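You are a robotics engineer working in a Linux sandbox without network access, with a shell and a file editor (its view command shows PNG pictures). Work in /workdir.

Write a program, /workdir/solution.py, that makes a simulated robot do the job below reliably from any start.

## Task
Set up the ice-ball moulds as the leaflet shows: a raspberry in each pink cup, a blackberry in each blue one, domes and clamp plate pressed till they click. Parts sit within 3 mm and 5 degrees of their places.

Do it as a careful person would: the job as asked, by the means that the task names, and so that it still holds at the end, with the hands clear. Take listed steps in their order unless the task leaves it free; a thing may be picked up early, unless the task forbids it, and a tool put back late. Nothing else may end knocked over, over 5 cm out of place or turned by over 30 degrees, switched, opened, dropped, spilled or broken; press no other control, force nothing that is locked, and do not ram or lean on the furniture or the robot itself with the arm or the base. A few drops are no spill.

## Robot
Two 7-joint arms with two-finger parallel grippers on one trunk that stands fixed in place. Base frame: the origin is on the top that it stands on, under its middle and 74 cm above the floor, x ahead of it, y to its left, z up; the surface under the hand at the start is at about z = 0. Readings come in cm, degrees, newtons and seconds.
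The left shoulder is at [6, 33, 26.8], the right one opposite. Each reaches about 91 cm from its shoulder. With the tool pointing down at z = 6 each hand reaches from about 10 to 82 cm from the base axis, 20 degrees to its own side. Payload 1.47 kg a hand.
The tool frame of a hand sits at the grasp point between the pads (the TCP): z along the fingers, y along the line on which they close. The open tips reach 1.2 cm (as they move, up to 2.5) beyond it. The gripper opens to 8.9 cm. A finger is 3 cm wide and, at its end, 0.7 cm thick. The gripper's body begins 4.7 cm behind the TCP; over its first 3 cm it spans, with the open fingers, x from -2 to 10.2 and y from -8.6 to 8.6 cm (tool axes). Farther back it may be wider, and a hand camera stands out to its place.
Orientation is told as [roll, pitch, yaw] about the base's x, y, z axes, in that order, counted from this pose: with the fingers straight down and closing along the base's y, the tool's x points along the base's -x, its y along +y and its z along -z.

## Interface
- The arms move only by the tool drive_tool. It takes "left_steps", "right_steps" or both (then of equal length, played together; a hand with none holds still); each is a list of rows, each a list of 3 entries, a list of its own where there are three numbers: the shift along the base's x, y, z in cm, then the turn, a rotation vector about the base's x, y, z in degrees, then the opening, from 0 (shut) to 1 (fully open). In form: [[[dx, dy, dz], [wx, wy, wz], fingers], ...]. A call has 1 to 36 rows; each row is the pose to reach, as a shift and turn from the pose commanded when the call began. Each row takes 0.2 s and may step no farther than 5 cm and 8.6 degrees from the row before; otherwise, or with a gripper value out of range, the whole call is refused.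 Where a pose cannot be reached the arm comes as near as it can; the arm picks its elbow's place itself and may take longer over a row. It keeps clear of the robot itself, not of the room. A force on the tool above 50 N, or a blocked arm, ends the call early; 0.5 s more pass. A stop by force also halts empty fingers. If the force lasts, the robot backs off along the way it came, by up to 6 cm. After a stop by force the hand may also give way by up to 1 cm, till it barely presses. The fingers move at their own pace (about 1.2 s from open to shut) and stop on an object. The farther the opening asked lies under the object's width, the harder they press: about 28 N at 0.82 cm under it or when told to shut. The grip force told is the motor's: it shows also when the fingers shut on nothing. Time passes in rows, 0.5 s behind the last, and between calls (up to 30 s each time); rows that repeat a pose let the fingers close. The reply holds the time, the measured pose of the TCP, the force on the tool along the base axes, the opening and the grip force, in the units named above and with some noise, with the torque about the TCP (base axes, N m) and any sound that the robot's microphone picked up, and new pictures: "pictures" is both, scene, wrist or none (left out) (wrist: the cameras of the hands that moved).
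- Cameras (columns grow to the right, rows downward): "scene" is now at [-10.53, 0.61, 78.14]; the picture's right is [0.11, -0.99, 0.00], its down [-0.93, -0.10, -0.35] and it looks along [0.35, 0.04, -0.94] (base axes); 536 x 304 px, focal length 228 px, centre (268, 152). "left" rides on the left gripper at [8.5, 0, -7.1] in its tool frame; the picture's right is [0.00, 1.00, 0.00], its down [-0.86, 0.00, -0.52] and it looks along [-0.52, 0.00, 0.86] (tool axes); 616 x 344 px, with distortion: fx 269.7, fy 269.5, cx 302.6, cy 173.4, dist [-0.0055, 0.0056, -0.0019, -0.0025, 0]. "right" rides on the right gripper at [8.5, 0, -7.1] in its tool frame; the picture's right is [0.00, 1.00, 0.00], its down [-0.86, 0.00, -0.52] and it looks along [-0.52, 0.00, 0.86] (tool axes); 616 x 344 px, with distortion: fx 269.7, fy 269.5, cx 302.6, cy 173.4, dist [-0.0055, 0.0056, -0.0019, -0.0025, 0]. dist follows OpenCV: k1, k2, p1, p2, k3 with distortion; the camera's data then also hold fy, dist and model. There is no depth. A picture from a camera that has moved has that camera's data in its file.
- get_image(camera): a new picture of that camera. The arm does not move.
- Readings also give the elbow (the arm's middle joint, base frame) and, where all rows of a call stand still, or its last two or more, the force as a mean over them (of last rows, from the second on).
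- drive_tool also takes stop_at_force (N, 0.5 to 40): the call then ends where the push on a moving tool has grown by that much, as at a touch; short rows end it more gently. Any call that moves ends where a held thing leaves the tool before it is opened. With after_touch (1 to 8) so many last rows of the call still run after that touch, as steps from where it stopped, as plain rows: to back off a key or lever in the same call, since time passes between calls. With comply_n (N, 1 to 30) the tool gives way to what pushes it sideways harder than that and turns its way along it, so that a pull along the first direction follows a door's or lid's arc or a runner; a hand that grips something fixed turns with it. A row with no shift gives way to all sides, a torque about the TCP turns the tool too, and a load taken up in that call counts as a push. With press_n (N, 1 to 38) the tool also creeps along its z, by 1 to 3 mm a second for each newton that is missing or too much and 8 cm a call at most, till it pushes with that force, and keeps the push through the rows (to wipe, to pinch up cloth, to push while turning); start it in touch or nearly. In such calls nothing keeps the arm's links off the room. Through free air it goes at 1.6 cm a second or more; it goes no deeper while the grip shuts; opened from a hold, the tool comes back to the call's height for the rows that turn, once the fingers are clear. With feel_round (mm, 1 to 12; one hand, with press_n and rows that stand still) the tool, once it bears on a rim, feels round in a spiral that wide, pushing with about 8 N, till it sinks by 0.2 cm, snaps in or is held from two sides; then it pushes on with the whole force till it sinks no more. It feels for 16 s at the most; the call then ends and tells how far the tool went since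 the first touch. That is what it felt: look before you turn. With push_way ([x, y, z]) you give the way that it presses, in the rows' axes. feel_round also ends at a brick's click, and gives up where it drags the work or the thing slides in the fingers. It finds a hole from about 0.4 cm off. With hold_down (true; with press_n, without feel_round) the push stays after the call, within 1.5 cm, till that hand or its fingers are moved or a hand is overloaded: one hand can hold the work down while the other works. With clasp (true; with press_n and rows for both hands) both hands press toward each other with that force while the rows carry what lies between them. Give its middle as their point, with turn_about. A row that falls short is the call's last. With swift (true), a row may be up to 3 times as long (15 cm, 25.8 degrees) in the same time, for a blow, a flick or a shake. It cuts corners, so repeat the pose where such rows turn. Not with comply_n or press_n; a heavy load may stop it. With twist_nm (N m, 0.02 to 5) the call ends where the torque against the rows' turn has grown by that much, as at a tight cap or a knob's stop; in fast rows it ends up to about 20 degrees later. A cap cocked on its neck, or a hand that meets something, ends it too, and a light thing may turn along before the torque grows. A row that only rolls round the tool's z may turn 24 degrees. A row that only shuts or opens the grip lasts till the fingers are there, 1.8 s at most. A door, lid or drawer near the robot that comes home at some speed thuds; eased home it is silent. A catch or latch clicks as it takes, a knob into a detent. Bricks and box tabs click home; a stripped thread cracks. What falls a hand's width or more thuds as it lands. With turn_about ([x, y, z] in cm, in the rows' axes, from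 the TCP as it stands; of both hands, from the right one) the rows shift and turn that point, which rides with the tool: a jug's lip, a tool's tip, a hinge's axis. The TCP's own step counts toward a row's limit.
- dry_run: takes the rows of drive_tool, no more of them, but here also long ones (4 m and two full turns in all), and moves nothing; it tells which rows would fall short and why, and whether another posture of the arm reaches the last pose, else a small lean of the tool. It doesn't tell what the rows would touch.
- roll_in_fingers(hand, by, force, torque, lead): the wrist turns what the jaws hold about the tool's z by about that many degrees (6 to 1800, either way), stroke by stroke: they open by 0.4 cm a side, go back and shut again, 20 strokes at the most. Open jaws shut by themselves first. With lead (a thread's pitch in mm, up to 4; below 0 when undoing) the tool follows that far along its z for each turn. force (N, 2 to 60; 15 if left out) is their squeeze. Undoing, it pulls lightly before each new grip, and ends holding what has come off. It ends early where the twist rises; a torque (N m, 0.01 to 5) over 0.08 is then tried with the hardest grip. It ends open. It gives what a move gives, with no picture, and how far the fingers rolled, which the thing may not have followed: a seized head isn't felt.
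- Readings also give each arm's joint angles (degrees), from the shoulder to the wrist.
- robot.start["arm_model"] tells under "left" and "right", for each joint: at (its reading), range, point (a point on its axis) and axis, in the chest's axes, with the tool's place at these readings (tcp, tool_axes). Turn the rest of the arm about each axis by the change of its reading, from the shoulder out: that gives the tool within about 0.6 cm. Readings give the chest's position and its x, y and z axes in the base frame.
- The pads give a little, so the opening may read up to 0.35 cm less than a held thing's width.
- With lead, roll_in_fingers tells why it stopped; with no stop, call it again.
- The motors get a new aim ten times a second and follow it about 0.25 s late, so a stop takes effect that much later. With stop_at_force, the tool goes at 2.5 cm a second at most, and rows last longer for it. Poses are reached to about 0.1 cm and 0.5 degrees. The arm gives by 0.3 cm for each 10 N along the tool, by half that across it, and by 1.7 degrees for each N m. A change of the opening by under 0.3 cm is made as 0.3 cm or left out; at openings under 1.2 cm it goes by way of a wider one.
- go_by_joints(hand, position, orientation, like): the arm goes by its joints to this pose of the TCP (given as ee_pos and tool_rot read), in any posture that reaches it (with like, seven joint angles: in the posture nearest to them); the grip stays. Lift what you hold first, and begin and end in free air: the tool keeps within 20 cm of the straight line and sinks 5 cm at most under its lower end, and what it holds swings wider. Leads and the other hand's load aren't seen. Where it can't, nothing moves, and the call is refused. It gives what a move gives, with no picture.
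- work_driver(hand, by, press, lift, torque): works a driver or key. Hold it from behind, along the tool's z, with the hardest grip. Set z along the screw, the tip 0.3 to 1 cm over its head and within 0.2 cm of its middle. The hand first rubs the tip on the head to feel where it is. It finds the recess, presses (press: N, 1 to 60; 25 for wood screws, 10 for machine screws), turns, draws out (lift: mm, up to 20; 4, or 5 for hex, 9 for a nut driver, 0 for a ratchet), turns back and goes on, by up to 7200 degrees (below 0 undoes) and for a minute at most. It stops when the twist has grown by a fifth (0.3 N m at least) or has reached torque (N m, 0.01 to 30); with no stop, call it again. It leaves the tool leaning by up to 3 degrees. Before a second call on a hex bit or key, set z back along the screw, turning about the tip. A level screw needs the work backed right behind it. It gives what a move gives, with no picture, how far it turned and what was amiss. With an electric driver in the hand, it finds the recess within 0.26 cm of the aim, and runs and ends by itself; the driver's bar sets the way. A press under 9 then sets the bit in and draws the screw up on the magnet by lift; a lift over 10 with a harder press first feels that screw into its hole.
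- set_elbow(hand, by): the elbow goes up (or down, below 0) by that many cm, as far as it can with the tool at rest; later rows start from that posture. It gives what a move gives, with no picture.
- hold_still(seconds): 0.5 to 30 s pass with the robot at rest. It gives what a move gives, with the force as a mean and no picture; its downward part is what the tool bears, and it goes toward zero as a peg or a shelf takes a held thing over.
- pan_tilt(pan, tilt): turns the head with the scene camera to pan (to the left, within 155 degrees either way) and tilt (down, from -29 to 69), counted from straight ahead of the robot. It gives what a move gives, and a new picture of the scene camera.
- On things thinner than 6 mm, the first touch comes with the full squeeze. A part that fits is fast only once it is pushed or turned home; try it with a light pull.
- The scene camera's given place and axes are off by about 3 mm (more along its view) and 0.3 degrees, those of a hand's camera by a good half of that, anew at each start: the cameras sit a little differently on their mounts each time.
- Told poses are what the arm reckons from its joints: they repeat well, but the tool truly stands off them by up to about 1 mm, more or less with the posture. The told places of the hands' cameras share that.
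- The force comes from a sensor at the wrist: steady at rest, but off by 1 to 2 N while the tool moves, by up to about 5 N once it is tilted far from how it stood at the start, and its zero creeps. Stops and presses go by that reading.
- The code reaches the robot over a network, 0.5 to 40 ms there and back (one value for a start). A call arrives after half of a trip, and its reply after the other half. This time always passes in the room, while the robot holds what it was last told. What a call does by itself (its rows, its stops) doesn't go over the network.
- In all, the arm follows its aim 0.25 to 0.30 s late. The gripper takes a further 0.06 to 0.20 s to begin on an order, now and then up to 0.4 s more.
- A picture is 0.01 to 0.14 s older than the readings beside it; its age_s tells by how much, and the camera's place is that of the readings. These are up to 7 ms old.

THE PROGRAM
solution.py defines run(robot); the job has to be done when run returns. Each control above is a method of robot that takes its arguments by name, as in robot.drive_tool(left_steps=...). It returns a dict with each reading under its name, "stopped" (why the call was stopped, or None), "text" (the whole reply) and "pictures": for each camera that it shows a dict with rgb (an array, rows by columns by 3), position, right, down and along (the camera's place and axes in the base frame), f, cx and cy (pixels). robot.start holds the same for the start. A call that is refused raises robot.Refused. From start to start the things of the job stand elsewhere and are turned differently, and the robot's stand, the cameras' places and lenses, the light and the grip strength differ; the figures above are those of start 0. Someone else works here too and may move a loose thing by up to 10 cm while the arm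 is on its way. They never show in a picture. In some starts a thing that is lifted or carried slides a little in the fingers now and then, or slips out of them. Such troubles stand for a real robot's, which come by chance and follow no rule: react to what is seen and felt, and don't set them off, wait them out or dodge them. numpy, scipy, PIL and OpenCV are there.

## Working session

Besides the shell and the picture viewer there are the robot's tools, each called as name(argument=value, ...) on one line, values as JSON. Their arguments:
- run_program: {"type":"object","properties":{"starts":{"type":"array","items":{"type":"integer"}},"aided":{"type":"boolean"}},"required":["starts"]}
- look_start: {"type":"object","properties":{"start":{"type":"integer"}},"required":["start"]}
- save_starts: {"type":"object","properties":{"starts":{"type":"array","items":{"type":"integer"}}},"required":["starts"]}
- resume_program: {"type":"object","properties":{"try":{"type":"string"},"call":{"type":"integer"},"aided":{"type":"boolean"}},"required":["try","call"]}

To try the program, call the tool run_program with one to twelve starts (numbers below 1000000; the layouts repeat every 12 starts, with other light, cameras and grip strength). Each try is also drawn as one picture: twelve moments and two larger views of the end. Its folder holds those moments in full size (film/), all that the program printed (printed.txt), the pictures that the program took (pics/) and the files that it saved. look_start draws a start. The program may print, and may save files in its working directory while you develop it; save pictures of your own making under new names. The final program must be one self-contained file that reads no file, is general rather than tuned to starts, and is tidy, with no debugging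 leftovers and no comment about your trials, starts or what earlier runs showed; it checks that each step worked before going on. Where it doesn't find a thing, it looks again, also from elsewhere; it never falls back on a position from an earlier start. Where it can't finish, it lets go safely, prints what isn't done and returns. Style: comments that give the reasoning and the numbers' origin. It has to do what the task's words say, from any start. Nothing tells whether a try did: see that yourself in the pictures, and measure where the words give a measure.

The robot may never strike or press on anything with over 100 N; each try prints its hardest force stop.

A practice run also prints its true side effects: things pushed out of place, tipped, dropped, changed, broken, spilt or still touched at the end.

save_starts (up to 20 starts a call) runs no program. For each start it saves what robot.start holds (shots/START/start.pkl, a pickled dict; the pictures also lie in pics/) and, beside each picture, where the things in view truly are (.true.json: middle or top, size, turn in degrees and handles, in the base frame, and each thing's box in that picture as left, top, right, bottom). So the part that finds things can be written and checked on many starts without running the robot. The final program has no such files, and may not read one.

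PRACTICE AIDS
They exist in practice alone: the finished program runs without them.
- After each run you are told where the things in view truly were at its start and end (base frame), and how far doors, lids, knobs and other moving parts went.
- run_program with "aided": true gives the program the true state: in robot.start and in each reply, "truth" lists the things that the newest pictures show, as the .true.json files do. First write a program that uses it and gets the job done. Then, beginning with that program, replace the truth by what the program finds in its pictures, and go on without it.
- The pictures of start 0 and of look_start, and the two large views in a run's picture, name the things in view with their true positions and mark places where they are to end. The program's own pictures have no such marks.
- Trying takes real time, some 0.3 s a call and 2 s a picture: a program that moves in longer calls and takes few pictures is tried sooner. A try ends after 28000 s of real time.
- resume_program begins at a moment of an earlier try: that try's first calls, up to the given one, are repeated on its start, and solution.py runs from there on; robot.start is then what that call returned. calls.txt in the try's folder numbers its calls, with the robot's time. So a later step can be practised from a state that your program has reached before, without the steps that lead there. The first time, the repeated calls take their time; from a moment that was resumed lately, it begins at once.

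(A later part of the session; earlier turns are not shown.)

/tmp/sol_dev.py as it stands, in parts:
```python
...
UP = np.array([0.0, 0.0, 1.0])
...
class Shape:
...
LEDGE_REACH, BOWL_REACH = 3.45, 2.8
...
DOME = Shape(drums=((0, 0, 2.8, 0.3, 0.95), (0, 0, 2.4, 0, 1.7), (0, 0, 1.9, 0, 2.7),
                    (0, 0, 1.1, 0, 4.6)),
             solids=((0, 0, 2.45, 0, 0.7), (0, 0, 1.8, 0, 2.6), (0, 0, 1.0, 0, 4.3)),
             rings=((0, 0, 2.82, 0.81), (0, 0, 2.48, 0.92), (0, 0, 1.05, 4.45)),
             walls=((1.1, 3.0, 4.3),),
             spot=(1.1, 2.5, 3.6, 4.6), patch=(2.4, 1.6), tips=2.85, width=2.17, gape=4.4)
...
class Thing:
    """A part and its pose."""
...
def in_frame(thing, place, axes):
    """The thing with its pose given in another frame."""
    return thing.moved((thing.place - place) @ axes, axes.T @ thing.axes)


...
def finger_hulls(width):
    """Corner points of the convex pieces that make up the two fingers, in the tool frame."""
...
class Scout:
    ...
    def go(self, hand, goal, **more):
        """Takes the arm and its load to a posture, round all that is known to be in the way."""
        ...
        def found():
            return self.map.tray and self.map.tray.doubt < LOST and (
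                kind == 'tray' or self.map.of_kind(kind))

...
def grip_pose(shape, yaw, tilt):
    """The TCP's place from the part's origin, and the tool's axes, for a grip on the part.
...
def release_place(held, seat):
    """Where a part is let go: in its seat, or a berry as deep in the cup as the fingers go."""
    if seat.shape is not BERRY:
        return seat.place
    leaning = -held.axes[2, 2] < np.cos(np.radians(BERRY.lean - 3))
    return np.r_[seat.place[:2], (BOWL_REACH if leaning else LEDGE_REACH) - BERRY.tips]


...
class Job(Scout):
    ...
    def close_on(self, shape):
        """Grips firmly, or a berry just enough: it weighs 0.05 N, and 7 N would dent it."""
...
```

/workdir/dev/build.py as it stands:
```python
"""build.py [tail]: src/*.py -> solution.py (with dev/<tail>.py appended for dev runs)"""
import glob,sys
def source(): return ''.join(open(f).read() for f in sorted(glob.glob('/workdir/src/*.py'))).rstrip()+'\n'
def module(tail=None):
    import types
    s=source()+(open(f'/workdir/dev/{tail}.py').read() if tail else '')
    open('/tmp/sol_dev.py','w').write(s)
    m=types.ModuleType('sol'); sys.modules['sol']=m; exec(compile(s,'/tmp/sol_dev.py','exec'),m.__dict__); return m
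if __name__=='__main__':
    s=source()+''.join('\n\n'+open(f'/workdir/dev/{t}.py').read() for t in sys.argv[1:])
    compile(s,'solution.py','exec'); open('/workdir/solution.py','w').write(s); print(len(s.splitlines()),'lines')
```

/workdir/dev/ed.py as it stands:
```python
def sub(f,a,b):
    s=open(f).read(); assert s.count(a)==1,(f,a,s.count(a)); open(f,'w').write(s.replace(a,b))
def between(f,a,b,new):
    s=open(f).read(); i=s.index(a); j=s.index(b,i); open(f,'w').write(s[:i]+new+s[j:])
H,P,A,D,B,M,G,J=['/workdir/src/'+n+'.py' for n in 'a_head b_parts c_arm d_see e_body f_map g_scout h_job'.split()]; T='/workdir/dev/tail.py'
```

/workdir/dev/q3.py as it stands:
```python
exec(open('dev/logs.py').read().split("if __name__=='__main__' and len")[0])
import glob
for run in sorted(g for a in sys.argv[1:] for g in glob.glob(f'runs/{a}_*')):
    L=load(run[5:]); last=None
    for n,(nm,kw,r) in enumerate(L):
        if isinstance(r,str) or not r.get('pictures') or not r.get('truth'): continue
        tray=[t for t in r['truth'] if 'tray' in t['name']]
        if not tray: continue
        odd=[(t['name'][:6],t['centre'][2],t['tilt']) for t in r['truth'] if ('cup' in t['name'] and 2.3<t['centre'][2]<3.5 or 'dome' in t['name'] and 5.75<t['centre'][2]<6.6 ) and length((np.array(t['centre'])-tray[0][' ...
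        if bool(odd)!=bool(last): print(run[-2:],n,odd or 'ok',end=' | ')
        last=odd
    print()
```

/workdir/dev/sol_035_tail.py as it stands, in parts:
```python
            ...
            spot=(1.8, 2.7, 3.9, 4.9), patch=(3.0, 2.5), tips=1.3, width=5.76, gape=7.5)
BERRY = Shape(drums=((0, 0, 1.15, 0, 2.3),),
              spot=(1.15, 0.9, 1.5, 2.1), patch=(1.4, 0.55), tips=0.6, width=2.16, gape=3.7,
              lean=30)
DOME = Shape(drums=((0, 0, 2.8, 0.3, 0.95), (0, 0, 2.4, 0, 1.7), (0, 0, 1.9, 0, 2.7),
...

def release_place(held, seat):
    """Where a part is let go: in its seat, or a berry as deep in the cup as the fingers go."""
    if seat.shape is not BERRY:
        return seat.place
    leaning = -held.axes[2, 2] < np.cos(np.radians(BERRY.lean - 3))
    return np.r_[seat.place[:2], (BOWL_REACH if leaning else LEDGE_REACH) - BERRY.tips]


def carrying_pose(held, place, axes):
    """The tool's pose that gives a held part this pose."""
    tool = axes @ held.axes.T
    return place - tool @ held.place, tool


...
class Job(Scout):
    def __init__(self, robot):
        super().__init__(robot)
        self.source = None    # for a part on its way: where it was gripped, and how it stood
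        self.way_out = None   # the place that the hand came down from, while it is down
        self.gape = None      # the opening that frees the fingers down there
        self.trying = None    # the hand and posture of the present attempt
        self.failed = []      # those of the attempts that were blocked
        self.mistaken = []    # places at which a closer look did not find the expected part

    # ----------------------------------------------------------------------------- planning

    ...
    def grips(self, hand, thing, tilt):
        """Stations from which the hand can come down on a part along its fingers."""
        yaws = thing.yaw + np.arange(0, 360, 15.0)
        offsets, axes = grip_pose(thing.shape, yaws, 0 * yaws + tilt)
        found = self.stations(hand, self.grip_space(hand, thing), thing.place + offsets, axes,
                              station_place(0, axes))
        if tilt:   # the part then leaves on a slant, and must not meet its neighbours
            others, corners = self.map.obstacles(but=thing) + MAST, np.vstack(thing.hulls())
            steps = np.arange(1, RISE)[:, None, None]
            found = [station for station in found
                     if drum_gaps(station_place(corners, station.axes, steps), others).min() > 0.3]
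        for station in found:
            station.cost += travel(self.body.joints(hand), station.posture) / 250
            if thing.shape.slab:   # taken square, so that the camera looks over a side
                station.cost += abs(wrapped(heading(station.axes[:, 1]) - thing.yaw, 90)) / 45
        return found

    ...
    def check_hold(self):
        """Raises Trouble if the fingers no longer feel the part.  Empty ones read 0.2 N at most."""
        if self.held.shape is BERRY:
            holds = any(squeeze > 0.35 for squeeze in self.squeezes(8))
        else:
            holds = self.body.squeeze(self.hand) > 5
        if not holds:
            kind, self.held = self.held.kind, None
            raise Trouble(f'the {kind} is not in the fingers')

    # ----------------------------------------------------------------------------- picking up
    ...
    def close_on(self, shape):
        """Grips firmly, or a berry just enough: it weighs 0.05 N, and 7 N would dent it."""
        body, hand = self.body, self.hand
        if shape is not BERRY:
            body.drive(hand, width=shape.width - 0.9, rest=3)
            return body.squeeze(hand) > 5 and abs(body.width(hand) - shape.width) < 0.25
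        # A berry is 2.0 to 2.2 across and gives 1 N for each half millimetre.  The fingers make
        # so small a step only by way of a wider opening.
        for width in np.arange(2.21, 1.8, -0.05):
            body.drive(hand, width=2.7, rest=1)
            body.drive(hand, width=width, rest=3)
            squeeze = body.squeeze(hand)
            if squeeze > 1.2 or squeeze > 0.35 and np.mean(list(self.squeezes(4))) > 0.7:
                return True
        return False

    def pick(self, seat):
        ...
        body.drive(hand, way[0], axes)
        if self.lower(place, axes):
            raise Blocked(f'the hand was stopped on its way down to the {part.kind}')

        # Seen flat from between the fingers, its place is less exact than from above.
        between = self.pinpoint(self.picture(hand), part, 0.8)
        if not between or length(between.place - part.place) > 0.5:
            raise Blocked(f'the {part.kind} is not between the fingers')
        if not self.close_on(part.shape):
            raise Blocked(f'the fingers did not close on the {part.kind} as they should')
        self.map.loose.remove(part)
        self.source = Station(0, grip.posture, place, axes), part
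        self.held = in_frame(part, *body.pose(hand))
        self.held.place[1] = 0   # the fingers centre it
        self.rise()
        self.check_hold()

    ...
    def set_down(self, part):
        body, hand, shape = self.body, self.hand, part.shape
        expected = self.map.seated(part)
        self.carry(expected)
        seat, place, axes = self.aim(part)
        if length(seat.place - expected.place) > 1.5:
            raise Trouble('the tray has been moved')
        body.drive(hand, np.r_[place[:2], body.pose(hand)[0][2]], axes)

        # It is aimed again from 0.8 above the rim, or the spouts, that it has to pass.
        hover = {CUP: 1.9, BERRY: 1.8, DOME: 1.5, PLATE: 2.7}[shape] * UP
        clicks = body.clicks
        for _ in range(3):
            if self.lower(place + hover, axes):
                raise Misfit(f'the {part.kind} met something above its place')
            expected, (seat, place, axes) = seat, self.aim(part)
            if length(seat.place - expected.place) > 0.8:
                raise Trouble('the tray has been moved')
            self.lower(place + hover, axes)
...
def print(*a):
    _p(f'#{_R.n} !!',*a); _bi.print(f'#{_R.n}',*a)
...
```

```bash
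cd /workdir; python3 - <<'EOF'
exec(open('/workdir/dev/ed.py').read())
sub(P,"""BERRY = Shape(drums=((0, 0, 1.15, 0, 2.3),),
              spot=(1.15, 0.9, 1.5, 2.1), patch=(1.4, 0.55), tips=0.6, width=2.16, gape=3.7,
              lean=30)""","""# A berry's sides are steep up to 1.55.  It is taken high on them, so that it hangs low in the cup.
BERRY = Shape(drums=((0, 0, 1.15, 0, 2.3),),
              spot=(1.15, 0.9, 1.5, 2.1), patch=(1.4, 0.55), tips=1.0, width=2.1, gape=3.7,
              lean=30)""")
between(J,"def release_place(held, seat):","def carrying_pose",'''def release_place(held, seat):
    """Where a part is let go: in its seat, or a berry as deep in the cup as the fingers go."""
    if seat.shape is not BERRY:
        return seat.place
    leaning = -held.axes[2, 2] < np.cos(np.radians(BERRY.lean - 3))
    tips = ((finger_hulls(BERRY.width)[0] - held.place) @ held.axes[:, 2]).min()
    return np.r_[seat.place[:2], (BOWL_REACH if leaning else LEDGE_REACH) - tips]


''')
sub(J,"""        self.mistaken = []    # places at which a closer look did not find the expected part
""","""        self.mistaken = []    # places at which a closer look did not find the expected part
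        self.fumbled = set()  # the kinds of which a part has escaped the fingers
""")
sub(J,"""        offsets, axes = grip_pose(thing.shape, yaws, 0 * yaws + tilt)
""","""        offsets, axes = grip_pose(thing.shape, yaws, 0 * yaws + tilt)
        if thing.shape is BERRY and thing.kind in self.fumbled:
            offsets -= 0.45 * UP   # it may lie on its side now, and is safer taken round its middle
""")
sub(J,"""            kind, self.held = self.held.kind, None
""","""            kind, self.held = self.held.kind, None
            self.fumbled.add(kind)
""")
sub(J,"""        if not self.close_on(part.shape):
""","""        if not self.close_on(part.shape):
            self.fumbled.add(part.kind)
""")
sub(J,"""        # A berry is 2.0 to 2.2 across and gives 1 N for each half millimetre.  The fingers make
        # so small a step only by way of a wider opening.
        for width in np.arange(2.21, 1.8, -0.05):""","""        # A berry is 1.9 to 2.2 across and gives 1 N for each half millimetre.  The fingers make
        # so small a step only by way of a wider opening.
        for width in np.arange(2.21, 1.75, -0.05):""")
sub(J,"BERRY: 1.8, DOME: 1.5","BERRY: 2.2, DOME: 1.5")
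sub(J,"        # It is aimed again from 0.8 above the rim, or the spouts, that it has to pass.\n","        # It is aimed again from just above the rim, or the spouts, that it has to pass.\n")
EOF
python3 dev/build.py tail; timeout 200 python3 dev/fake.py 3; python3 - <<'EOF'
import sys; sys.path.insert(0,'/workdir/dev')
import build; S=build.module(); import numpy as np
for t in (0,15,-15,30,45,55):
    off,A=S.grip_pose(S.BERRY,np.array([20.]),np.array([float(t)])); th=S.Thing('raspberry',np.array([5,5,.4]))
    held=S.in_frame(th,th.place+off[0],A[0]); print(t,S.release_place(held,S.Thing('raspberry',np.array([0,0,1.1]))).round(3))
EOF
```

```text
1918 lines
start 3    blue  r t45 c4.3/4.9 n5/4 T88 | raspb r t30 c3.2/1.9 n2/1 T11 | black r t30 c1.9/2.2 n1/2 T7 | raspb r t30 c2.9/2.6 n1/2 T4 | black r t30 c1.7/2.3 n2/3 T42
0 [0.   0.   2.45]
15 [0.   0.   2.45]
-15 [0.   0.   2.45]
30 [0.  0.  1.8]
45 [0.  0.  1.8]
55 [0.  0.  1.8]
```

run_program(starts=[48,49,50,51,52,53,54,55,56,57,58,59], aided=true)

```text
start 48: the program ran to its end; ended at 639 s after 377 calls; force stops 0; side effects: none; picture: runs/037_start48/film.png
truly, at the start (base frame, cm): white mould tray middle [19.7, 9.5, 3.5], turned -84.0 degrees; pink mould cup middle [1.9, 20.1, 1.8], turned -62.0 degrees; large raspberry middle [22.3, 50.1, 1.6], turned -68.0 degrees; pink mould cup middle [20.9, 28.3, 1.8], turned 10.0 degrees; large raspberry middle [24.2, 45.3, 1.6], turned -18.0 degrees; blue mould cup middle [11.3, 45.0, 1.8], turned -153.0 degrees; large blackberry middle [29.0, 47.2, 1.6], turned 32.0 degrees; blue mould cup middle [36.2, 32.5, 1.8], turned -79.0 degrees; large blackberry middle [27.1, 52.0, 1.6], turned 82.0 degrees; frosted dome middle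 [15.3, -6.0, 2.3], turned -106.0 degrees; frosted dome middle [0.9, -9.8, 2.3], turned -123.0 degrees; frosted dome middle [27.1, -12.2, 2.3], turned 45.0 degrees; frosted dome middle [40.0, -11.6, 2.3], turned -178.0 degrees; teal clamp plate middle [32.7, -28.3, 1.7], turned -114.0 degrees; leaflet middle [54.6, 17.9, 13.3], turned -92.0 degrees; square berry dish middle [25.6, 48.7, 0.5], turned -68.0 degrees
truly, at the end (base frame, cm): white mould tray middle [19.7, 9.6, 3.5], turned -84.0 degrees; pink mould cup middle [15.0, 13.5, 2.2], turned -41.0 degrees; large raspberry middle [24.5, 5.9, 2.3], turned -42.0 degrees; pink mould cup middle [24.4, 5.8, 2.2], turned -55.0 degrees; blue mould cup middle [15.9, 4.8, 2.2], turned 137.0 degrees; large blackberry middle [15.9, 4.8, 2.3], turned 155.0 degrees; blue mould cup middle [23.5, 14.4, 2.2], turned 167.0 degrees; frosted dome middle [15.0, 13.5, 5.6], turned -129.0 degrees; frosted dome middle [15.9, 4.8, 5.6], turned -72.0 degrees; frosted dome middle [23.5, 14.4, 5.6], turned 66.0 degrees; frosted dome middle [24.4, 5.8, 5.6], turned 144.0 degrees; teal clamp plate middle [19.7, 9.6, 7.7], turned -174.0 degrees; walnut sleeve middle [23.1, -75.5, 2.1], turned -90.0 degrees; walnut sleeve middle [17.1, -75.5, 2.1], turned -90.0 degrees
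#77 blue cup: the right hand does not get there
#377 END t=640 cpu 34

start 49: the program ran to its end; ended at 627 s after 375 calls; force stops 0; side effects: none; picture: runs/037_start49/film.png
truly, at the start (base frame, cm): white mould tray middle [34.5, -10.1, 3.5], turned 141.0 degrees; pink mould cup middle [20.8, 6.4, 1.8], turned 28.0 degrees; pink mould cup middle [15.1, -25.6, 1.8], turned 107.0 degrees; blue mould cup middle [-3.4, -18.0, 1.8], turned -45.0 degrees; blue mould cup middle [12.2, -4.8, 1.8], turned 19.0 degrees; frosted dome middle [34.4, -33.3, 2.3], turned 81.0 degrees; frosted dome middle [44.6, -30.2, 2.3], turned -57.0 degrees; frosted dome middle [48.1, -18.4, 2.3], turned -84.0 degrees; frosted dome middle [40.4, -50.3, 2.3], turned -4.0 degrees; teal clamp plate middle [58.2, -43.8, 1.7], turned 14.0 degrees; leaflet middle [50.2, 6.0, 13.3], turned -48.0 degrees
truly, at the end (base frame, cm): white mould tray middle [34.6, -10.1, 3.5], turned 141.0 degrees; pink mould cup middle [40.7, -9.4, 2.2], turned -41.0 degrees; pink mould cup middle [28.7, -10.7, 2.2], turned 141.0 degrees; large raspberry middle [40.7, -9.4, 2.3], turned 124.0 degrees; blue mould cup middle [35.4, -16.1, 2.2], turned 55.0 degrees; blue mould cup middle [34.0, -4.1, 2.2], turned 105.0 degrees; frosted dome middle [35.4, -16.1, 5.6], turned 72.0 degrees; frosted dome middle [40.7, -9.4, 5.6], turned -21.0 degrees; frosted dome middle [34.0, -4.1, 5.6], turned -49.0 degrees; frosted dome middle [28.7, -10.7, 5.6], turned 138.0 degrees; teal clamp plate middle [34.6, -10.1, 7.7], turned 51.0 degrees
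#348 clamp plate: the clamp plate is not in the fingers
#375 END t=627 cpu 37

start 50: the program ran to its end; ended at 513 s after 296 calls; force stops 0; side effects: none; picture: runs/037_start50/film.png
truly, at the start (base frame, cm): white mould tray middle [23.9, 5.4, 3.5], turned -96.0 degrees; pink mould cup middle [17.5, 21.4, 1.8], turned 161.0 degrees; large raspberry middle [29.7, 45.4, 1.6], turned -68.0 degrees; pink mould cup middle [36.4, 30.9, 1.8], turned -80.0 degrees; large raspberry middle [31.6, 40.6, 1.6], turned -18.0 degrees; blue mould cup middle [20.7, 42.2, 1.8], turned -20.0 degrees; large blackberry middle [36.4, 42.5, 1.6], turned 32.0 degrees; blue mould cup middle [42.3, 17.8, 1.8], turned -123.0 degrees; large blackberry middle [34.5, 47.3, 1.6], turned 82.0 degrees; frosted dome middle [27.7, -8.9, 2.3], turned -86.0 degrees; frosted dome middle [29.6, -23.5, 2.3], turned 72.0 degrees; frosted dome middle [40.6, -20.1, 2.3], turned -94.0 degrees; frosted dome middle [38.9, -4.0, 2.3], turned -178.0 degrees; teal clamp plate middle [34.3, -39.7, 1.7], turned 116.0 degrees; leaflet middle [61.8, 14.8, 13.3], turned -102.0 degrees; square berry dish middle [33.0, 43.9, 0.5], turned -68.0 degrees
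truly, at the end (base frame, cm): white mould tray middle [23.9, 5.3, 3.5], turned -97.0 degrees; pink mould cup middle [20.1, 10.2, 2.2], turned -87.0 degrees; large raspberry middle [20.1, 10.1, 2.3], turned -27.0 degrees; pink mould cup middle [27.5, 0.4, 2.2], turned -132.0 degrees; large raspberry middle [27.6, 0.5, 2.3], turned -41.0 degrees; blue mould cup middle [19.0, 1.5, 2.2], turned 167.0 degrees; large blackberry middle [28.7, 8.9, 2.3], turned -4.0 degrees; blue mould cup middle [28.7, 8.9, 2.2], turned -129.0 degrees; large blackberry middle [39.6, -41.8, 1.1], turned -124.0 degrees; frosted dome middle [27.7, -8.9, 2.3], turned -86.0 degrees; frosted dome middle [29.6, -23.5, 2.3], turned 72.0 degrees; frosted dome middle [40.6, -20.1, 2.3], turned -94.0 degrees; frosted dome middle [38.9, -4.0, 2.3], turned -178.0 degrees; teal clamp plate middle [34.3, -39.7, 1.7], turned 116.0 degrees
#234 blackberry: the blackberry is not in the fingers
#294 Stopped, as no blackberry is to be seen.  Not done: blackberry, dome, dome, dome, dome, clamp plate.
#296 END t=513 cpu 29

start 51: the program ran to its end; ended at 620 s after 354 calls; force stops 0; side effects: none; picture: runs/037_start51/film.png
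truly, at the start (base frame, cm): white mould tray middle [35.2, -18.2, 3.5], turned -47.0 degrees; pink mould cup middle [18.0, -10.7, 1.8], turned 40.0 degrees; large raspberry middle [5.8, 13.6, 1.6], turned -12.0 degrees; pink mould cup middle [10.6, -5.1, 1.8], turned -141.0 degrees; large raspberry middle [10.8, 12.5, 1.6], turned 38.0 degrees; blue mould cup middle [15.9, -26.4, 1.8], turned 48.0 degrees; large blackberry middle [11.9, 17.6, 1.6], turned 88.0 degrees; blue mould cup middle [23.3, 3.1, 1.8], turned -129.0 degrees; large blackberry middle [6.9, 18.7, 1.6], turned 138.0 degrees; frosted dome middle [64.4, -30.9, 2.3], turned 125.0 degrees; frosted dome middle [28.4, -32.3, 2.3], turned -53.0 degrees; frosted dome middle [48.0, -31.6, 2.3], turned 158.0 degrees; frosted dome middle [60.8, -49.3, 2.3], turned -49.0 degrees; teal clamp plate middle [45.5, -62.9, 1.7], turned -90.0 degrees; leaflet middle [60.9, -1.7, 13.3], turned -52.0 degrees
truly, at the end (base frame, cm): white mould tray middle [35.2, -18.1, 3.5], turned -48.0 degrees; pink mould cup middle [41.4, -18.4, 2.2], turned 98.0 degrees; large raspberry middle [29.3, -17.8, 2.3], turned -11.0 degrees; pink mould cup middle [29.2, -17.8, 2.2], turned 97.0 degrees; large raspberry middle [41.4, -18.3, 2.3], turned -56.0 degrees; blue mould cup middle [35.0, -24.3, 2.2], turned -75.0 degrees; large blackberry middle [35.6, -12.0, 2.3], turned 23.0 degrees; blue mould cup middle [35.6, -12.0, 2.2], turned -41.0 degrees; large blackberry middle [35.0, -24.3, 2.3], turned -105.0 degrees; frosted dome middle [29.2, -17.8, 5.6], turned -132.0 degrees; frosted dome middle [35.0, -24.3, 5.6], turned -41.0 degrees; frosted dome middle [41.4, -18.4, 5.6], turned -174.0 degrees; frosted dome middle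 [35.6, -12.0, 5.6], turned -7.0 degrees; teal clamp plate middle [35.2, -18.1, 7.7], turned -48.0 degrees
#354 END t=620 cpu 33

start 52: the program ran to its end; ended at 708 s after 395 calls; force stops 0; side effects: none; picture: runs/037_start52/film.png
truly, at the start (base frame, cm): white mould tray middle [29.0, 16.1, 3.5], turned 91.0 degrees; pink mould cup middle [39.6, 47.8, 1.8], turned -86.0 degrees; large raspberry middle [23.5, 53.8, 1.6], turned -86.0 degrees; pink mould cup middle [28.2, 66.0, 1.8], turned -92.0 degrees; large raspberry middle [23.9, 48.6, 1.6], turned -36.0 degrees; blue mould cup middle [11.7, 46.5, 1.8], turned 89.0 degrees; large blackberry middle [29.1, 49.0, 1.6], turned 14.0 degrees; blue mould cup middle [34.4, 31.1, 1.8], turned -92.0 degrees; large blackberry middle [28.7, 54.2, 1.6], turned 64.0 degrees; frosted dome middle [12.6, -20.8, 2.3], turned 73.0 degrees; frosted dome middle [23.8, -2.2, 2.3], turned -101.0 degrees; frosted dome middle [21.8, -17.8, 2.3], turned 46.0 degrees; frosted dome middle [41.8, -1.8, 2.3], turned 3.0 degrees; teal clamp plate middle [36.4, -24.1, 1.7], turned -114.0 degrees; leaflet middle [58.4, 27.7, 13.3], turned -98.0 degrees; square berry dish middle [26.3, 51.4, 0.5], turned -86.0 degrees
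truly, at the end (base frame, cm): white mould tray middle [29.1, 15.7, 3.5], turned 91.0 degrees; pink mould cup middle [24.7, 19.9, 2.2], turned 19.0 degrees; large raspberry middle [33.5, 11.6, 2.3], turned -136.0 degrees; pink mould cup middle [33.5, 11.5, 2.2], turned 165.0 degrees; large raspberry middle [24.7, 19.9, 2.3], turned -55.0 degrees; blue mould cup middle [24.8, 11.3, 2.2], turned 0.0 degrees; large blackberry middle [24.7, 11.3, 2.3], turned 137.0 degrees; blue mould cup middle [33.3, 20.1, 2.2], turned 79.0 degrees; large blackberry middle [33.4, 20.1, 2.3], turned 76.0 degrees; frosted dome middle [24.8, 11.3, 5.6], turned -91.0 degrees; frosted dome middle [33.5, 11.5, 5.6], turned -70.0 degrees; frosted dome middle [24.7, 19.9, 5.6], turned -42.0 degrees; frosted dome middle [33.3, 20.1, 5.6], turned 47.0 degrees; teal clamp plate middle [29.1, 15.7, 7.7], turned 2.0 degrees; walnut sleeve middle [22.1, -70.5, 2.1], turned -90.0 degrees; walnut sleeve middle [28.1, -70.5, 2.1], turned -90.0 degrees
#295 dome: the dome does not go down into its place
#395 END t=708 cpu 37

start 53: the program ran to its end; ended at 639 s after 379 calls; force stops 0; side effects: none; picture: runs/037_start53/film.png
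truly, at the start (base frame, cm): white mould tray middle [29.7, -16.6, 3.5], turned -45.0 degrees; pink mould cup middle [14.8, -25.2, 1.8], turned 5.0 degrees; large raspberry middle [7.1, 14.1, 1.6], turned -44.0 degrees; pink mould cup middle [2.6, -12.0, 1.8], turned -49.0 degrees; blue mould cup middle [12.0, -6.5, 1.8], turned 52.0 degrees; blue mould cup middle [23.8, -2.9, 1.8], turned -52.0 degrees; large blackberry middle [10.8, 17.8, 1.6], turned 106.0 degrees; frosted dome middle [35.7, -31.9, 2.3], turned -115.0 degrees; frosted dome middle [48.1, -32.3, 2.3], turned 147.0 degrees; frosted dome middle [53.5, -25.4, 2.3], turned 34.0 degrees; teal clamp plate middle [52.7, -54.7, 1.7], turned -80.0 degrees; leaflet middle [52.5, 5.0, 13.3], turned -36.0 degrees
truly, at the end (base frame, cm): white mould tray middle [29.7, -16.6, 3.5], turned -45.0 degrees; pink mould cup middle [23.7, -16.7, 2.2], turned 94.0 degrees; large raspberry middle [35.9, -16.6, 2.3], turned 121.0 degrees; pink mould cup middle [35.8, -16.6, 2.2], turned -4.0 degrees; large raspberry middle [23.7, -16.7, 2.3], turned -40.0 degrees; blue mould cup middle [29.7, -22.8, 2.2], turned 21.0 degrees; large blackberry middle [29.8, -22.8, 2.3], turned -114.0 degrees; blue mould cup middle [29.8, -10.5, 2.2], turned 38.0 degrees; large blackberry middle [29.8, -10.5, 2.3], turned 45.0 degrees; frosted dome middle [23.7, -16.7, 5.6], turned -159.0 degrees; frosted dome middle [29.7, -22.8, 5.6], turned -165.0 degrees; frosted dome middle [35.8, -16.6, 5.6], turned 177.0 degrees; frosted dome middle [29.8, -10.5, 5.6], turned 64.0 degrees; teal clamp plate middle [29.7, -16.6, 7.7], turned -45.0 degrees
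#379 END t=639 cpu 38

start 54: the program ran to its end; ended at 658 s after 393 calls; force stops 0; side effects: none; picture: runs/037_start54/film.png
truly, at the start (base frame, cm): white mould tray middle [35.3, 14.4, 3.5], turned -39.0 degrees; pink mould cup middle [24.0, 31.7, 1.8], turned 105.0 degrees; large raspberry middle [53.6, 54.9, 1.6], turned -155.0 degrees; pink mould cup middle [54.3, 32.0, 1.8], turned -63.0 degrees; large raspberry middle [48.9, 52.7, 1.6], turned -105.0 degrees; blue mould cup middle [47.4, 25.3, 1.8], turned 67.0 degrees; large blackberry middle [51.2, 48.0, 1.6], turned -55.0 degrees; blue mould cup middle [31.7, 38.6, 1.8], turned -74.0 degrees; large blackberry middle [55.8, 50.2, 1.6], turned -5.0 degrees; frosted dome middle [14.5, -4.8, 2.3], turned 53.0 degrees; frosted dome middle [12.6, 22.4, 2.3], turned 156.0 degrees; frosted dome middle [1.5, 13.8, 2.3], turned -21.0 degrees; frosted dome middle [21.6, 2.4, 2.3], turned 110.0 degrees; teal clamp plate middle [5.4, -13.7, 1.7], turned -54.0 degrees; leaflet middle [60.9, 4.8, 13.3], turned -124.0 degrees; square berry dish middle [52.4, 51.5, 0.5], turned -155.0 degrees
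truly, at the end (base frame, cm): white mould tray middle [35.2, 14.6, 3.5], turned -39.0 degrees; pink mould cup middle [34.6, 20.7, 2.2], turned -159.0 degrees; large raspberry middle [36.0, 8.6, 2.3], turned -145.0 degrees; pink mould cup middle [36.0, 8.5, 2.2], turned -146.0 degrees; blue mould cup middle [41.3, 15.2, 2.2], turned 89.0 degrees; blue mould cup middle [29.3, 13.9, 2.2], turned 127.0 degrees; large blackberry middle [41.3, 15.2, 2.3], turned -35.0 degrees; frosted dome middle [41.3, 15.2, 5.6], turned 105.0 degrees; frosted dome middle [29.3, 13.9, 5.6], turned 133.0 degrees; frosted dome middle [34.6, 20.7, 5.6], turned 45.0 degrees; frosted dome middle [36.0, 8.5, 5.6], turned 146.0 degrees; teal clamp plate middle [35.2, 14.6, 7.7], turned -38.0 degrees
#87 blue cup: the blue cup is not between the fingers
#92 blue cup: the blue cup is not where it was seen
#233 blackberry: there is no room for the hand at the blackberry
#393 END t=658 cpu 39

start 55: the program ran to its end; ended at 707 s after 410 calls; force stops 0; side effects: none; picture: runs/037_start55/film.png
truly, at the start (base frame, cm): white mould tray middle [29.0, -7.6, 3.5], turned 79.0 degrees; pink mould cup middle [18.8, 36.1, 1.8], turned -120.0 degrees; large raspberry middle [24.0, 24.1, 1.6], turned -90.0 degrees; pink mould cup middle [11.2, -11.0, 1.8], turned -77.0 degrees; large raspberry middle [24.0, 18.9, 1.6], turned -40.0 degrees; blue mould cup middle [49.3, 8.8, 1.8], turned -68.0 degrees; large blackberry middle [29.2, 18.9, 1.6], turned 10.0 degrees; blue mould cup middle [3.4, 20.4, 1.8], turned -121.0 degrees; large blackberry middle [29.2, 24.1, 1.6], turned 60.0 degrees; frosted dome middle [25.7, -24.6, 2.3], turned 120.0 degrees; frosted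 dome middle [35.6, -23.8, 2.3], turned 171.0 degrees; frosted dome middle [36.2, -51.8, 2.3], turned -36.0 degrees; leaflet middle [59.1, -24.1, 13.3], turned -69.0 degrees; square berry dish middle [26.6, 21.5, 0.5], turned -90.0 degrees
truly, at the end (base frame, cm): white mould tray middle [28.3, -8.3, 3.5], turned 76.0 degrees; pink mould cup middle [25.1, -3.1, 2.2], turned 22.0 degrees; large raspberry middle [25.1, -3.1, 2.3], turned -116.0 degrees; pink mould cup middle [31.6, -13.4, 2.2], turned -105.0 degrees; large raspberry middle [31.5, -13.3, 2.3], turned 152.0 degrees; blue mould cup middle [33.6, -5.1, 2.2], turned -81.0 degrees; large blackberry middle [33.6, -5.0, 2.3], turned -32.0 degrees; blue mould cup middle [23.2, -11.6, 2.2], turned 150.0 degrees; large blackberry middle [23.2, -11.5, 2.3], turned 167.0 degrees; frosted dome middle [25.1, -3.1, 5.6], turned 32.0 degrees; frosted dome middle [23.2, -11.6, 5.6], turned -151.0 degrees; frosted dome middle [33.6, -5.1, 5.6], turned 128.0 degrees; frosted dome middle [31.6, -13.4, 5.6], turned -5.0 degrees; teal clamp plate middle [28.3, -8.3, 7.7], turned 166.0 degrees
#82 pink cup: the pink cup met something above its place
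#410 END t=707 cpu 37

start 56: the program ran to its end; ended at 609 s after 364 calls; force stops 0; side effects: none; picture: runs/037_start56/film.png
truly, at the start (base frame, cm): white mould tray middle [37.2, 15.3, 3.5], turned -49.0 degrees; pink mould cup middle [31.1, 54.4, 1.8], turned 160.0 degrees; large raspberry middle [55.2, 49.6, 1.6], turned -135.0 degrees; pink mould cup middle [28.9, 33.7, 1.8], turned 108.0 degrees; large raspberry middle [51.5, 45.9, 1.6], turned -85.0 degrees; blue mould cup middle [62.0, 36.4, 1.8], turned -100.0 degrees; large blackberry middle [55.2, 42.2, 1.6], turned -35.0 degrees; blue mould cup middle [43.7, 34.7, 1.8], turned 10.0 degrees; large blackberry middle [58.9, 45.9, 1.6], turned 15.0 degrees; frosted dome middle [17.5, 5.8, 2.3], turned -114.0 degrees; frosted dome middle [11.2, 15.4, 2.3], turned 59.0 degrees; frosted dome middle [25.5, -3.6, 2.3], turned -30.0 degrees; frosted dome middle [23.3, 26.2, 2.3], turned 146.0 degrees; teal clamp plate middle [10.3, -15.0, 1.7], turned -79.0 degrees; leaflet middle [54.5, 0.4, 13.3], turned -132.0 degrees; square berry dish middle [55.2, 45.9, 0.5], turned -135.0 degrees
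truly, at the end (base frame, cm): white mould tray middle [37.2, 15.4, 3.5], turned -49.0 degrees; pink mould cup middle [36.8, 9.3, 2.2], turned 20.0 degrees; large raspberry middle [36.8, 9.3, 2.3], turned 71.0 degrees; pink mould cup middle [37.8, 21.5, 2.2], turned -166.0 degrees; blue mould cup middle [31.2, 15.9, 2.2], turned 120.0 degrees; blue mould cup middle [43.4, 14.8, 2.2], turned 6.0 degrees; large blackberry middle [43.3, 14.8, 2.3], turned -4.0 degrees; frosted dome middle [43.4, 14.8, 5.6], turned -74.0 degrees; frosted dome middle [37.8, 21.5, 5.6], turned 25.0 degrees; frosted dome middle [36.8, 9.3, 5.6], turned 11.0 degrees; frosted dome middle [31.2, 15.9, 5.6], turned -157.0 degrees; teal clamp plate middle [37.2, 15.4, 7.7], turned -50.0 degrees
#93 raspberry: there is no room for the hand at the raspberry
#364 END t=609 cpu 34

start 57: the program ran to its end; ended at 390 s after 214 calls; force stops 0; side effects: none; picture: runs/037_start57/film.png
truly, at the start (base frame, cm): white mould tray middle [24.6, -9.6, 3.5], turned -52.0 degrees; pink mould cup middle [9.4, 15.5, 1.8], turned -77.0 degrees; large raspberry middle [-7.1, 12.8, 1.6], turned -45.0 degrees; pink mould cup middle [11.9, 3.0, 1.8], turned 21.0 degrees; large raspberry middle [-3.5, 9.1, 1.6], turned 5.0 degrees; blue mould cup middle [-11.4, 1.1, 1.8], turned 165.0 degrees; large blackberry middle [0.2, 12.8, 1.6], turned 55.0 degrees; blue mould cup middle [-9.5, 26.5, 1.8], turned 36.0 degrees; large blackberry middle [-3.5, 16.5, 1.6], turned 105.0 degrees; frosted dome middle [13.8, -23.1, 2.3], turned 134.0 degrees; frosted dome middle [39.5, -32.2, 2.3], turned 122.0 degrees; frosted dome middle [41.2, -48.3, 2.3], turned 105.0 degrees; frosted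 dome middle [33.6, -23.0, 2.3], turned -73.0 degrees; teal clamp plate middle [64.6, -35.2, 1.7], turned 11.0 degrees; leaflet middle [52.3, 2.4, 13.3], turned -36.0 degrees
truly, at the end (base frame, cm): white mould tray middle [24.9, -9.5, 3.5], turned -53.0 degrees; pink mould cup middle [30.9, -10.3, 2.2], turned -99.0 degrees; large raspberry middle [-7.1, 12.8, 1.6], turned -45.0 degrees; pink mould cup middle [19.7, -3.7, 3.4], turned -71.0 degrees; large raspberry middle [-3.5, 9.1, 1.6], turned 5.0 degrees; blue mould cup middle [-11.4, 1.1, 1.8], turned 165.0 degrees; large blackberry middle [0.2, 12.8, 1.6], turned 55.0 degrees; blue mould cup middle [25.7, -3.4, 2.2], turned 62.0 degrees; large blackberry middle [-3.5, 16.5, 1.6], turned 105.0 degrees; frosted dome middle [13.8, -23.1, 2.3], turned 134.0 degrees; frosted dome middle [39.5, -32.2, 2.3], turned 122.0 degrees; frosted dome middle [41.2, -48.3, 2.3], turned 105.0 degrees; frosted dome middle [33.6, -23.0, 2.3], turned -73.0 degrees; teal clamp plate middle [64.6, -35.2, 1.7], turned 11.0 degrees
#67 blue cup: the right arm was stopped on its way: stopped (right hand): the held thing left the tool; the commanded pose is now the measured one
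#76 blue cup: the fingers did not close on the blue cup as they should
#84 blue cup: the blue cup is not between the fingers
#93 blue cup: the fingers did not close on the blue cup as they should
#102 blue cup: the fingers did not close on the blue cup as they should
#138 pink cup: the left arm was stopped on its way: stopped (left hand): the held thing left the tool; the commanded pose is now the measured one
#154 pink cup: there is no room for the hand at the pink cup
#161 pink cup: no hand has room to bring a pink cup to its place
#168 pink cup: no hand has room to bring a pink cup to its place
#175 pink cup: no hand has room to bring a pink cup to its place
#182 pink cup: no hand has room to bring a pink cup to its place
#189 pink cup: no hand has room to bring a pink cup to its place
#196 pink cup: no hand has room to bring a pink cup to its place
#203 pink cup: no hand has room to bring a pink cup to its place
#210 pink cup: no hand has room to bring a pink cup to its place
#210 Stopped, as the pink cup could not be put in its place.  Not done: pink cup, blue cup, raspberry, blackberry, raspberry, blackberry, dome, dome, dome, dome, clamp plate.
#214 END t=390 cpu 52

start 58: the program ran to its end; ended at 634 s after 374 calls; force stops 0; side effects: none; picture: runs/037_start58/film.png
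truly, at the start (base frame, cm): white mould tray middle [32.2, -14.8, 3.5], turned 88.0 degrees; pink mould cup middle [29.0, 1.0, 1.8], turned 139.0 degrees; large raspberry middle [23.5, 27.3, 1.6], turned -89.0 degrees; pink mould cup middle [17.6, 4.9, 1.8], turned -122.0 degrees; large raspberry middle [23.6, 22.1, 1.6], turned -39.0 degrees; blue mould cup middle [43.1, 17.0, 1.8], turned -92.0 degrees; large blackberry middle [28.8, 22.3, 1.6], turned 11.0 degrees; blue mould cup middle [13.0, 16.0, 1.8], turned -164.0 degrees; large blackberry middle [28.7, 27.5, 1.6], turned 61.0 degrees; frosted dome middle [15.7, -21.4, 2.3], turned 19.0 degrees; frosted dome middle [44.4, -31.6, 2.3], turned 3.0 degrees; frosted dome middle [30.0, -41.5, 2.3], turned -103.0 degrees; frosted dome middle [26.2, -29.7, 2.3], turned -59.0 degrees; teal clamp plate middle [25.9, -56.5, 1.7], turned 74.0 degrees; leaflet middle [62.6, -18.8, 13.3], turned -101.0 degrees; square berry dish middle [26.2, 24.8, 0.5], turned -89.0 degrees
truly, at the end (base frame, cm): white mould tray middle [32.2, -14.9, 3.5], turned 88.0 degrees; pink mould cup middle [28.0, -10.6, 2.2], turned 32.0 degrees; large raspberry middle [28.0, -10.6, 2.3], turned -10.0 degrees; pink mould cup middle [36.5, -19.3, 2.2], turned -109.0 degrees; large raspberry middle [36.2, -18.9, 2.2], turned -154.0 degrees; blue mould cup middle [36.6, -10.7, 2.2], turned -79.0 degrees; blue mould cup middle [27.8, -19.1, 2.2], turned 149.0 degrees; large blackberry middle [27.9, -19.2, 2.3], turned -146.0 degrees; frosted dome middle [28.0, -10.6, 5.6], turned -139.0 degrees; frosted dome middle [27.8, -19.1, 5.6], turned -13.0 degrees; frosted dome middle [36.5, -19.3, 5.6], turned -120.0 degrees; frosted dome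 middle [36.6, -10.7, 5.6], turned -1.0 degrees; teal clamp plate middle [32.2, -14.9, 7.7], turned -179.0 degrees
#250 dome: what was taken for a dome does not look like one from close by
#348 clamp plate: the right arm was stopped on its way: stopped (right hand): the held thing left the tool; the commanded pose is now the measured one
#374 END t=634 cpu 37

start 59: the program ran to its end; ended at 594 s after 350 calls; force stops 0; side effects: none; picture: runs/037_start59/film.png
truly, at the start (base frame, cm): white mould tray middle [42.5, 17.9, 3.5], turned 131.0 degrees; pink mould cup middle [36.4, 38.7, 1.8], turned -127.0 degrees; large raspberry middle [59.9, 48.6, 1.6], turned -158.0 degrees; pink mould cup middle [39.5, 62.0, 1.8], turned 30.0 degrees; large raspberry middle [55.1, 46.7, 1.6], turned -108.0 degrees; blue mould cup middle [57.5, 25.8, 1.8], turned 31.0 degrees; large blackberry middle [57.1, 41.9, 1.6], turned -58.0 degrees; blue mould cup middle [41.5, 51.1, 1.8], turned -151.0 degrees; large blackberry middle [61.9, 43.8, 1.6], turned -8.0 degrees; frosted dome middle [26.7, 23.5, 2.3], turned 54.0 degrees; frosted dome middle [15.7, 18.1, 2.3], turned -139.0 degrees; frosted dome middle [27.6, 6.5, 2.3], turned -105.0 degrees; frosted dome middle [20.8, -8.8, 2.3], turned -97.0 degrees; teal clamp plate middle [1.0, -16.5, 1.7], turned -52.0 degrees; leaflet middle [57.3, -2.4, 13.3], turned -143.0 degrees; square berry dish middle [58.5, 45.3, 0.5], turned -158.0 degrees
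truly, at the end (base frame, cm): white mould tray middle [42.6, 17.9, 3.5], turned 131.0 degrees; pink mould cup middle [43.1, 24.1, 2.2], turned -56.0 degrees; large raspberry middle [42.2, 11.8, 2.3], turned 82.0 degrees; pink mould cup middle [42.2, 11.9, 2.2], turned -109.0 degrees; blue mould cup middle [36.6, 18.4, 2.2], turned -93.0 degrees; blue mould cup middle [48.7, 17.5, 2.2], turned 175.0 degrees; large blackberry middle [48.7, 17.5, 2.3], turned -30.0 degrees; frosted dome middle [43.1, 24.1, 5.6], turned 36.0 degrees; frosted dome middle [36.6, 18.4, 5.6], turned -38.0 degrees; frosted dome middle [42.2, 11.9, 5.6], turned -79.0 degrees; frosted dome middle [48.7, 17.5, 5.6], turned -41.0 degrees; teal clamp plate middle [42.6, 17.9, 7.7], turned 41.0 degrees
#350 END t=594 cpu 31
```

```bash
cd /workdir
python3 dev/q2.py 037; python3 dev/q3.py 037 | grep .; echo; sed -n '/#5[0-9] .*===\|#4[0-9] .*=== blue/,$p' runs/037_start57/detail.txt | grep -v "fit tray\|route" | cut -c1-200 | head -70
```

```text
tilt 30 n 43 toppled 2 off 1 touch [] mincol 0.38
    49 222 rasp [-0.1 -0. ] 5.1 0 -> [-0.   0.1] 2.1 94 col 1.00 F -0.02
    58 127 rasp [0.  0.1] 5.2 0 -> [0.5 0.1] 2.2 64 col 1.00 F 0.04
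tilt 45 n 1 toppled 0 off 1 touch [] mincol 0.00
    50 236 blac [-7.5  4.3] 2.3 0 -> [-7.5  4.3] 2.3 0 col 0.00 F -0.03
52 282 [('froste', 6.5, 1)] | 52 305 ok | 
55 78 [('pink m', 3.2, 0)] | 55 98 ok | 
57 69 [('blue m', 2.9, 17)] | 57 112 ok | 57 140 [('pink m', 3.4, 0)] | 

#46 t=91 === blue cup [-4.3  4.3  0.4]
  #46 choose right [-9.1 27.   0. ] score 0.92 cost 2.5 tilt -15 [ 81.  59.  57.  64. -55.  92. -33.] err [0.36 0.48 0.  ]
     #51 fit blue cup 0.76 s12 d[-0.04 -0.    0.  ] err [0.12 0.07 0.  ]
     #54 fit blue cup 0.52 s20 d[ 0.14 -0.02  0.  ] err [0.26 0.06 0.  ]
     #55 closed ask 4.86 5.81 23.1 True
   #57 REFUSED go_by_joints it found no way there; nothing moved
   #59 REFUSED go_by_joints it found no way there; nothing moved
   #61 REFUSED go_by_joints it found no way there; nothing moved
   #62 REFUSED go_by_joints it found no way there; nothing moved
   #67 go_by  [25.8, -3.7, 13.11] F [0.0, -0.2, 0.3] w 4.86 stopped=stopped (right hand): the held thing left the tool
#67 !! blue cup: the right arm was stopped on its way: stopped (right hand): the held thing left the tool; the commanded pose is now the measured one
     #69 seated blue cup True shown 1.00 colour 1.00
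  #69 choose right [25.9 -3.8  0.4] score 1.00 cost 2.6 tilt 0 [ 56. -14.   0. 149.   0.  45. -13.] err [ 0.23 -0.2  -0.7 ] TILT 17
     #72 fit blue cup 0.46 s12 d[-0.53 -0.36  0.  ] err [-0.3  -0.55 -0.7 ] TILT 17
     #75 fit blue cup 0.37 s20 d[0.15 0.07 0.  ] err [-0.15 -0.48 -0.7 ] TILT 17
     #76 closed ask 4.86 6.42 28.1 False
#76 !! blue cup: the fingers did not close on the blue cup as they should
  #78 choose right [25.4 -4.2  0.4] score 1.00 cost 3.6 tilt 0 [ 56. -15.  -0. 150.  -0.  45. 122.] err [-0.3  -0.55 -0.7 ] TILT 17
     #81 fit blue cup 0.44 s12 d[-0.53  1.03  0.  ] err [-0.73  0.47 -0.7 ] TILT 16
     #84 fit blue cup 0.37 s20 d[0.53 0.1  0.  ] err [-0.2   0.58 -0.7 ] TILT 16
#84 !! blue cup: the blue cup is not between the fingers
  #86 choose right [24.9 -3.1  0.4] score 1.00 cost 3.7 tilt 0 [ 12. -20.  46. 148.  19.  47. -11.] err [-0.73  0.47 -0.7 ] TILT 16
     #89 fit blue cup 0.41 s12 d[ 0.35 -0.87  0.  ] err [-0.38 -0.4  -0.7 ] TILT 16
     #92 fit blue cup 0.38 s20 d[ 0.15 -0.14  0.  ] err [-0.23 -0.54 -0.7 ] TILT 16
     #93 closed ask 4.86 6.19 27.8 False
#93 !! blue cup: the fingers did not close on the blue cup as they should
  #95 choose right [25.2 -4.   0.4] score 1.00 cost 3.9 tilt 0 [102. -21. -46. 149. -21.  48.   3.] err [-0.38 -0.4  -0.7 ] TILT 16
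     #98 fit blue cup 0.45 s12 d[ 0.   -0.06  0.  ] err [-0.38 -0.46 -0.7 ] TILT 16
     #101 fit blue cup 0.37 s20 d[0.22 0.12 0.  ] err [-0.16 -0.34 -0.7 ] TILT 16
     #102 closed ask 4.86 6.27 27.9 False
#102 !! blue cup: the fingers did not close on the blue cup as they should
  #104 choose left [25.2 -4.1  0.4] score 1.00 cost 3.2 tilt 0 [ 63.  -2.  -0. 136.   0.  46.  -3.] err [-0.38 -0.46 -0.7 ] TILT 16
     #112 fit blue cup 0.76 s12 d[0.02 0.46 0.  ] err [-0.06  0.    0.  ]
     #115 fit blue cup 0.49 s20 d[0.01 0.06 0.  ] err [-0.05  0.07  0.  ]
     #116 closed ask 4.86 5.78 27.3 True
     #119 inhand true-believed (tool) [ 0.02  0.05 -0.03] tilt 0
     #122 inhand true-believed (tool) [ 0.   -0.03 -0.05] tilt 0
   #124 drive  [25.39, -3.77, 4.58] F [0.5, -0.5, -0.5] w 5.78 stopped=stopped in row 10 (left hand): touch; the 
     #124 gentle blue cup True over 0.80
   #125 drive 8 [25.72, -3.42, 3.78] F [-0.5, 1.1, 9.6] w 5.78 FEEL [0.34, 0.35, 0.0]
     #129 seated blue cup True shown 1.00 colour 1.00
#129 t=249 === pink cup [-4.3 -4.3  0.4]
  #129 choose left [11.7  2.9  0. ] score 0.86 cost 1.5 tilt -15 [ 67. -14.   1. 148.  15.  56.  44.] err [-0.19 -0.06  0.  ]
     #132 fit pink cup 0.93 s12 d[ 0.19 -0.02  0.  ] err [-0.   -0.08  0.  ]
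     #135 fit pink cup 0.59 s20 d[0.   0.03 0.  ] err [ 0.   -0.04  0.  ]
     #136 closed ask 4.86 5.78 23.3 True
   #138 go_by  [19.64, -3.29, 15.26] F [0.3, -0.7, -0.1] w 4.86 stopped=stopped (left hand): the held thing left the tool
#138 !! pink cup: the left arm was stopped on its way: stopped (left hand): the held thing left the tool; the commanded pose is now the measured one
     #140 seated pink cup False shown 0.81 colour 0.02
  #148 survey done; missing ['dome'] [('clamp plate', 64.7, -35.2, 0.82, 0.6), ('dome', 41.2, -48.3, 0.8, 0.3), ('dome', 13.9, -23.3, 0.85, 0.4), ('dome', 33.6, -23.2, 0.8, 0.3), ('blue cup', -11.1, 1
  #148 choose left [18.4 -1.8  0. ] score 0.81 cost 4.6 tilt 0 [ 70. -10.  -0. 146.  -0.  44.  10.] err [-1.31  1.9  -1.6 ]
     #154 fit pink cup 0.51 s13 d[ 1.05 -0.73  0.  ] err [-0.26  1.17 -1.6 ]
#154 !! pink cup: there is no room for the hand at the pink cup
  #161 survey done; missing [] [('clamp plate', 64.7, -35.2, 0.82, 0.6), ('dome', 41.2, -48.3, 0.8, 0.3), ('dome', 13.9, -23.3, 0.85, 0.4), ('dome', 33.6, -23.2, 0.8, 0.3), ('blue cup', -11.1, 1.1, 0.
#161 !! pink cup: no hand has room to bring a pink cup to its place
  #168 survey done; missing [] [('clamp plate', 64.7, -35.2, 0.82, 0.6), ('dome', 41.2, -48.3, 0.8, 0.3), ('dome', 13.9, -23.3, 0.85, 0.4), ('dome', 33.6, -23.2, 0.8, 0.3), ('blue cup', -11.1, 1.1, 0.
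#168 !! pink cup: no hand has room to bring a pink cup to its place
  #175 survey done; missing [] [('clamp plate', 64.7, -35.2, 0.82, 0.6), ('dome', 41.2, -48.3, 0.8, 0.3), ('dome', 13.9, -23.3, 0.85, 0.4), ('dome', 33.6, -23.2, 0.8, 0.3), ('blue cup', -11.1, 1.1, 0.
#175 !! pink cup: no hand has room to bring a pink cup to its place
  #182 survey done; missing [] [('clamp plate', 64.7, -35.2, 0.82, 0.6), ('dome', 41.2, -48.3, 0.8, 0.3), ('dome', 13.9, -23.3, 0.85, 0.4), ('dome', 33.6, -23.2, 0.8, 0.3), ('blue cup', -11.1, 1.1, 0.
#182 !! pink cup: no hand has room to bring a pink cup to its place
  #189 survey done; missing [] [('clamp plate', 64.7, -35.2, 0.82, 0.6), ('dome', 41.2, -48.3, 0.8, 0.3), ('dome', 13.9, -23.3, 0.85, 0.4), ('dome', 33.6, -23.2, 0.8, 0.3), ('blue cup', -11.1, 1.1, 0.
#189 !! pink cup: no hand has room to bring a pink cup to its place
  #196 survey done; missing [] [('clamp plate', 64.7, -35.2, 0.82, 0.6), ('dome', 41.2, -48.3, 0.8, 0.3), ('dome', 13.9, -23.3, 0.85, 0.4), ('dome', 33.6, -23.2, 0.8, 0.3), ('blue cup', -11.1, 1.1, 0.
#196 !! pink cup: no hand has room to bring a pink cup to its place
  #203 survey done; missing [] [('clamp plate', 64.7, -35.2, 0.82, 0.6), ('dome', 41.2, -48.3, 0.8, 0.3), ('dome', 13.9, -23.3, 0.85, 0.4), ('dome', 33.6, -23.2, 0.8, 0.3), ('blue cup', -11.1, 1.1, 0.
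#203 !! pink cup: no hand has room to bring a pink cup to its place
  #210 survey done; missing [] [('clamp plate', 64.7, -35.2, 0.82, 0.6), ('dome', 41.2, -48.3, 0.8, 0.3), ('dome', 13.9, -23.3, 0.85, 0.4), ('dome', 33.6, -23.2, 0.8, 0.3), ('blue cup', -11.1, 1.1, 0.
#210 !! pink cup: no hand has room to bring a pink cup to its place
#210 !! Stopped, as the pink cup could not be put in its place.  Not done: pink cup, blue cup, raspberry, blackberry, raspberry, blackberry, dome, dome, dome, dome, clamp plate.
```

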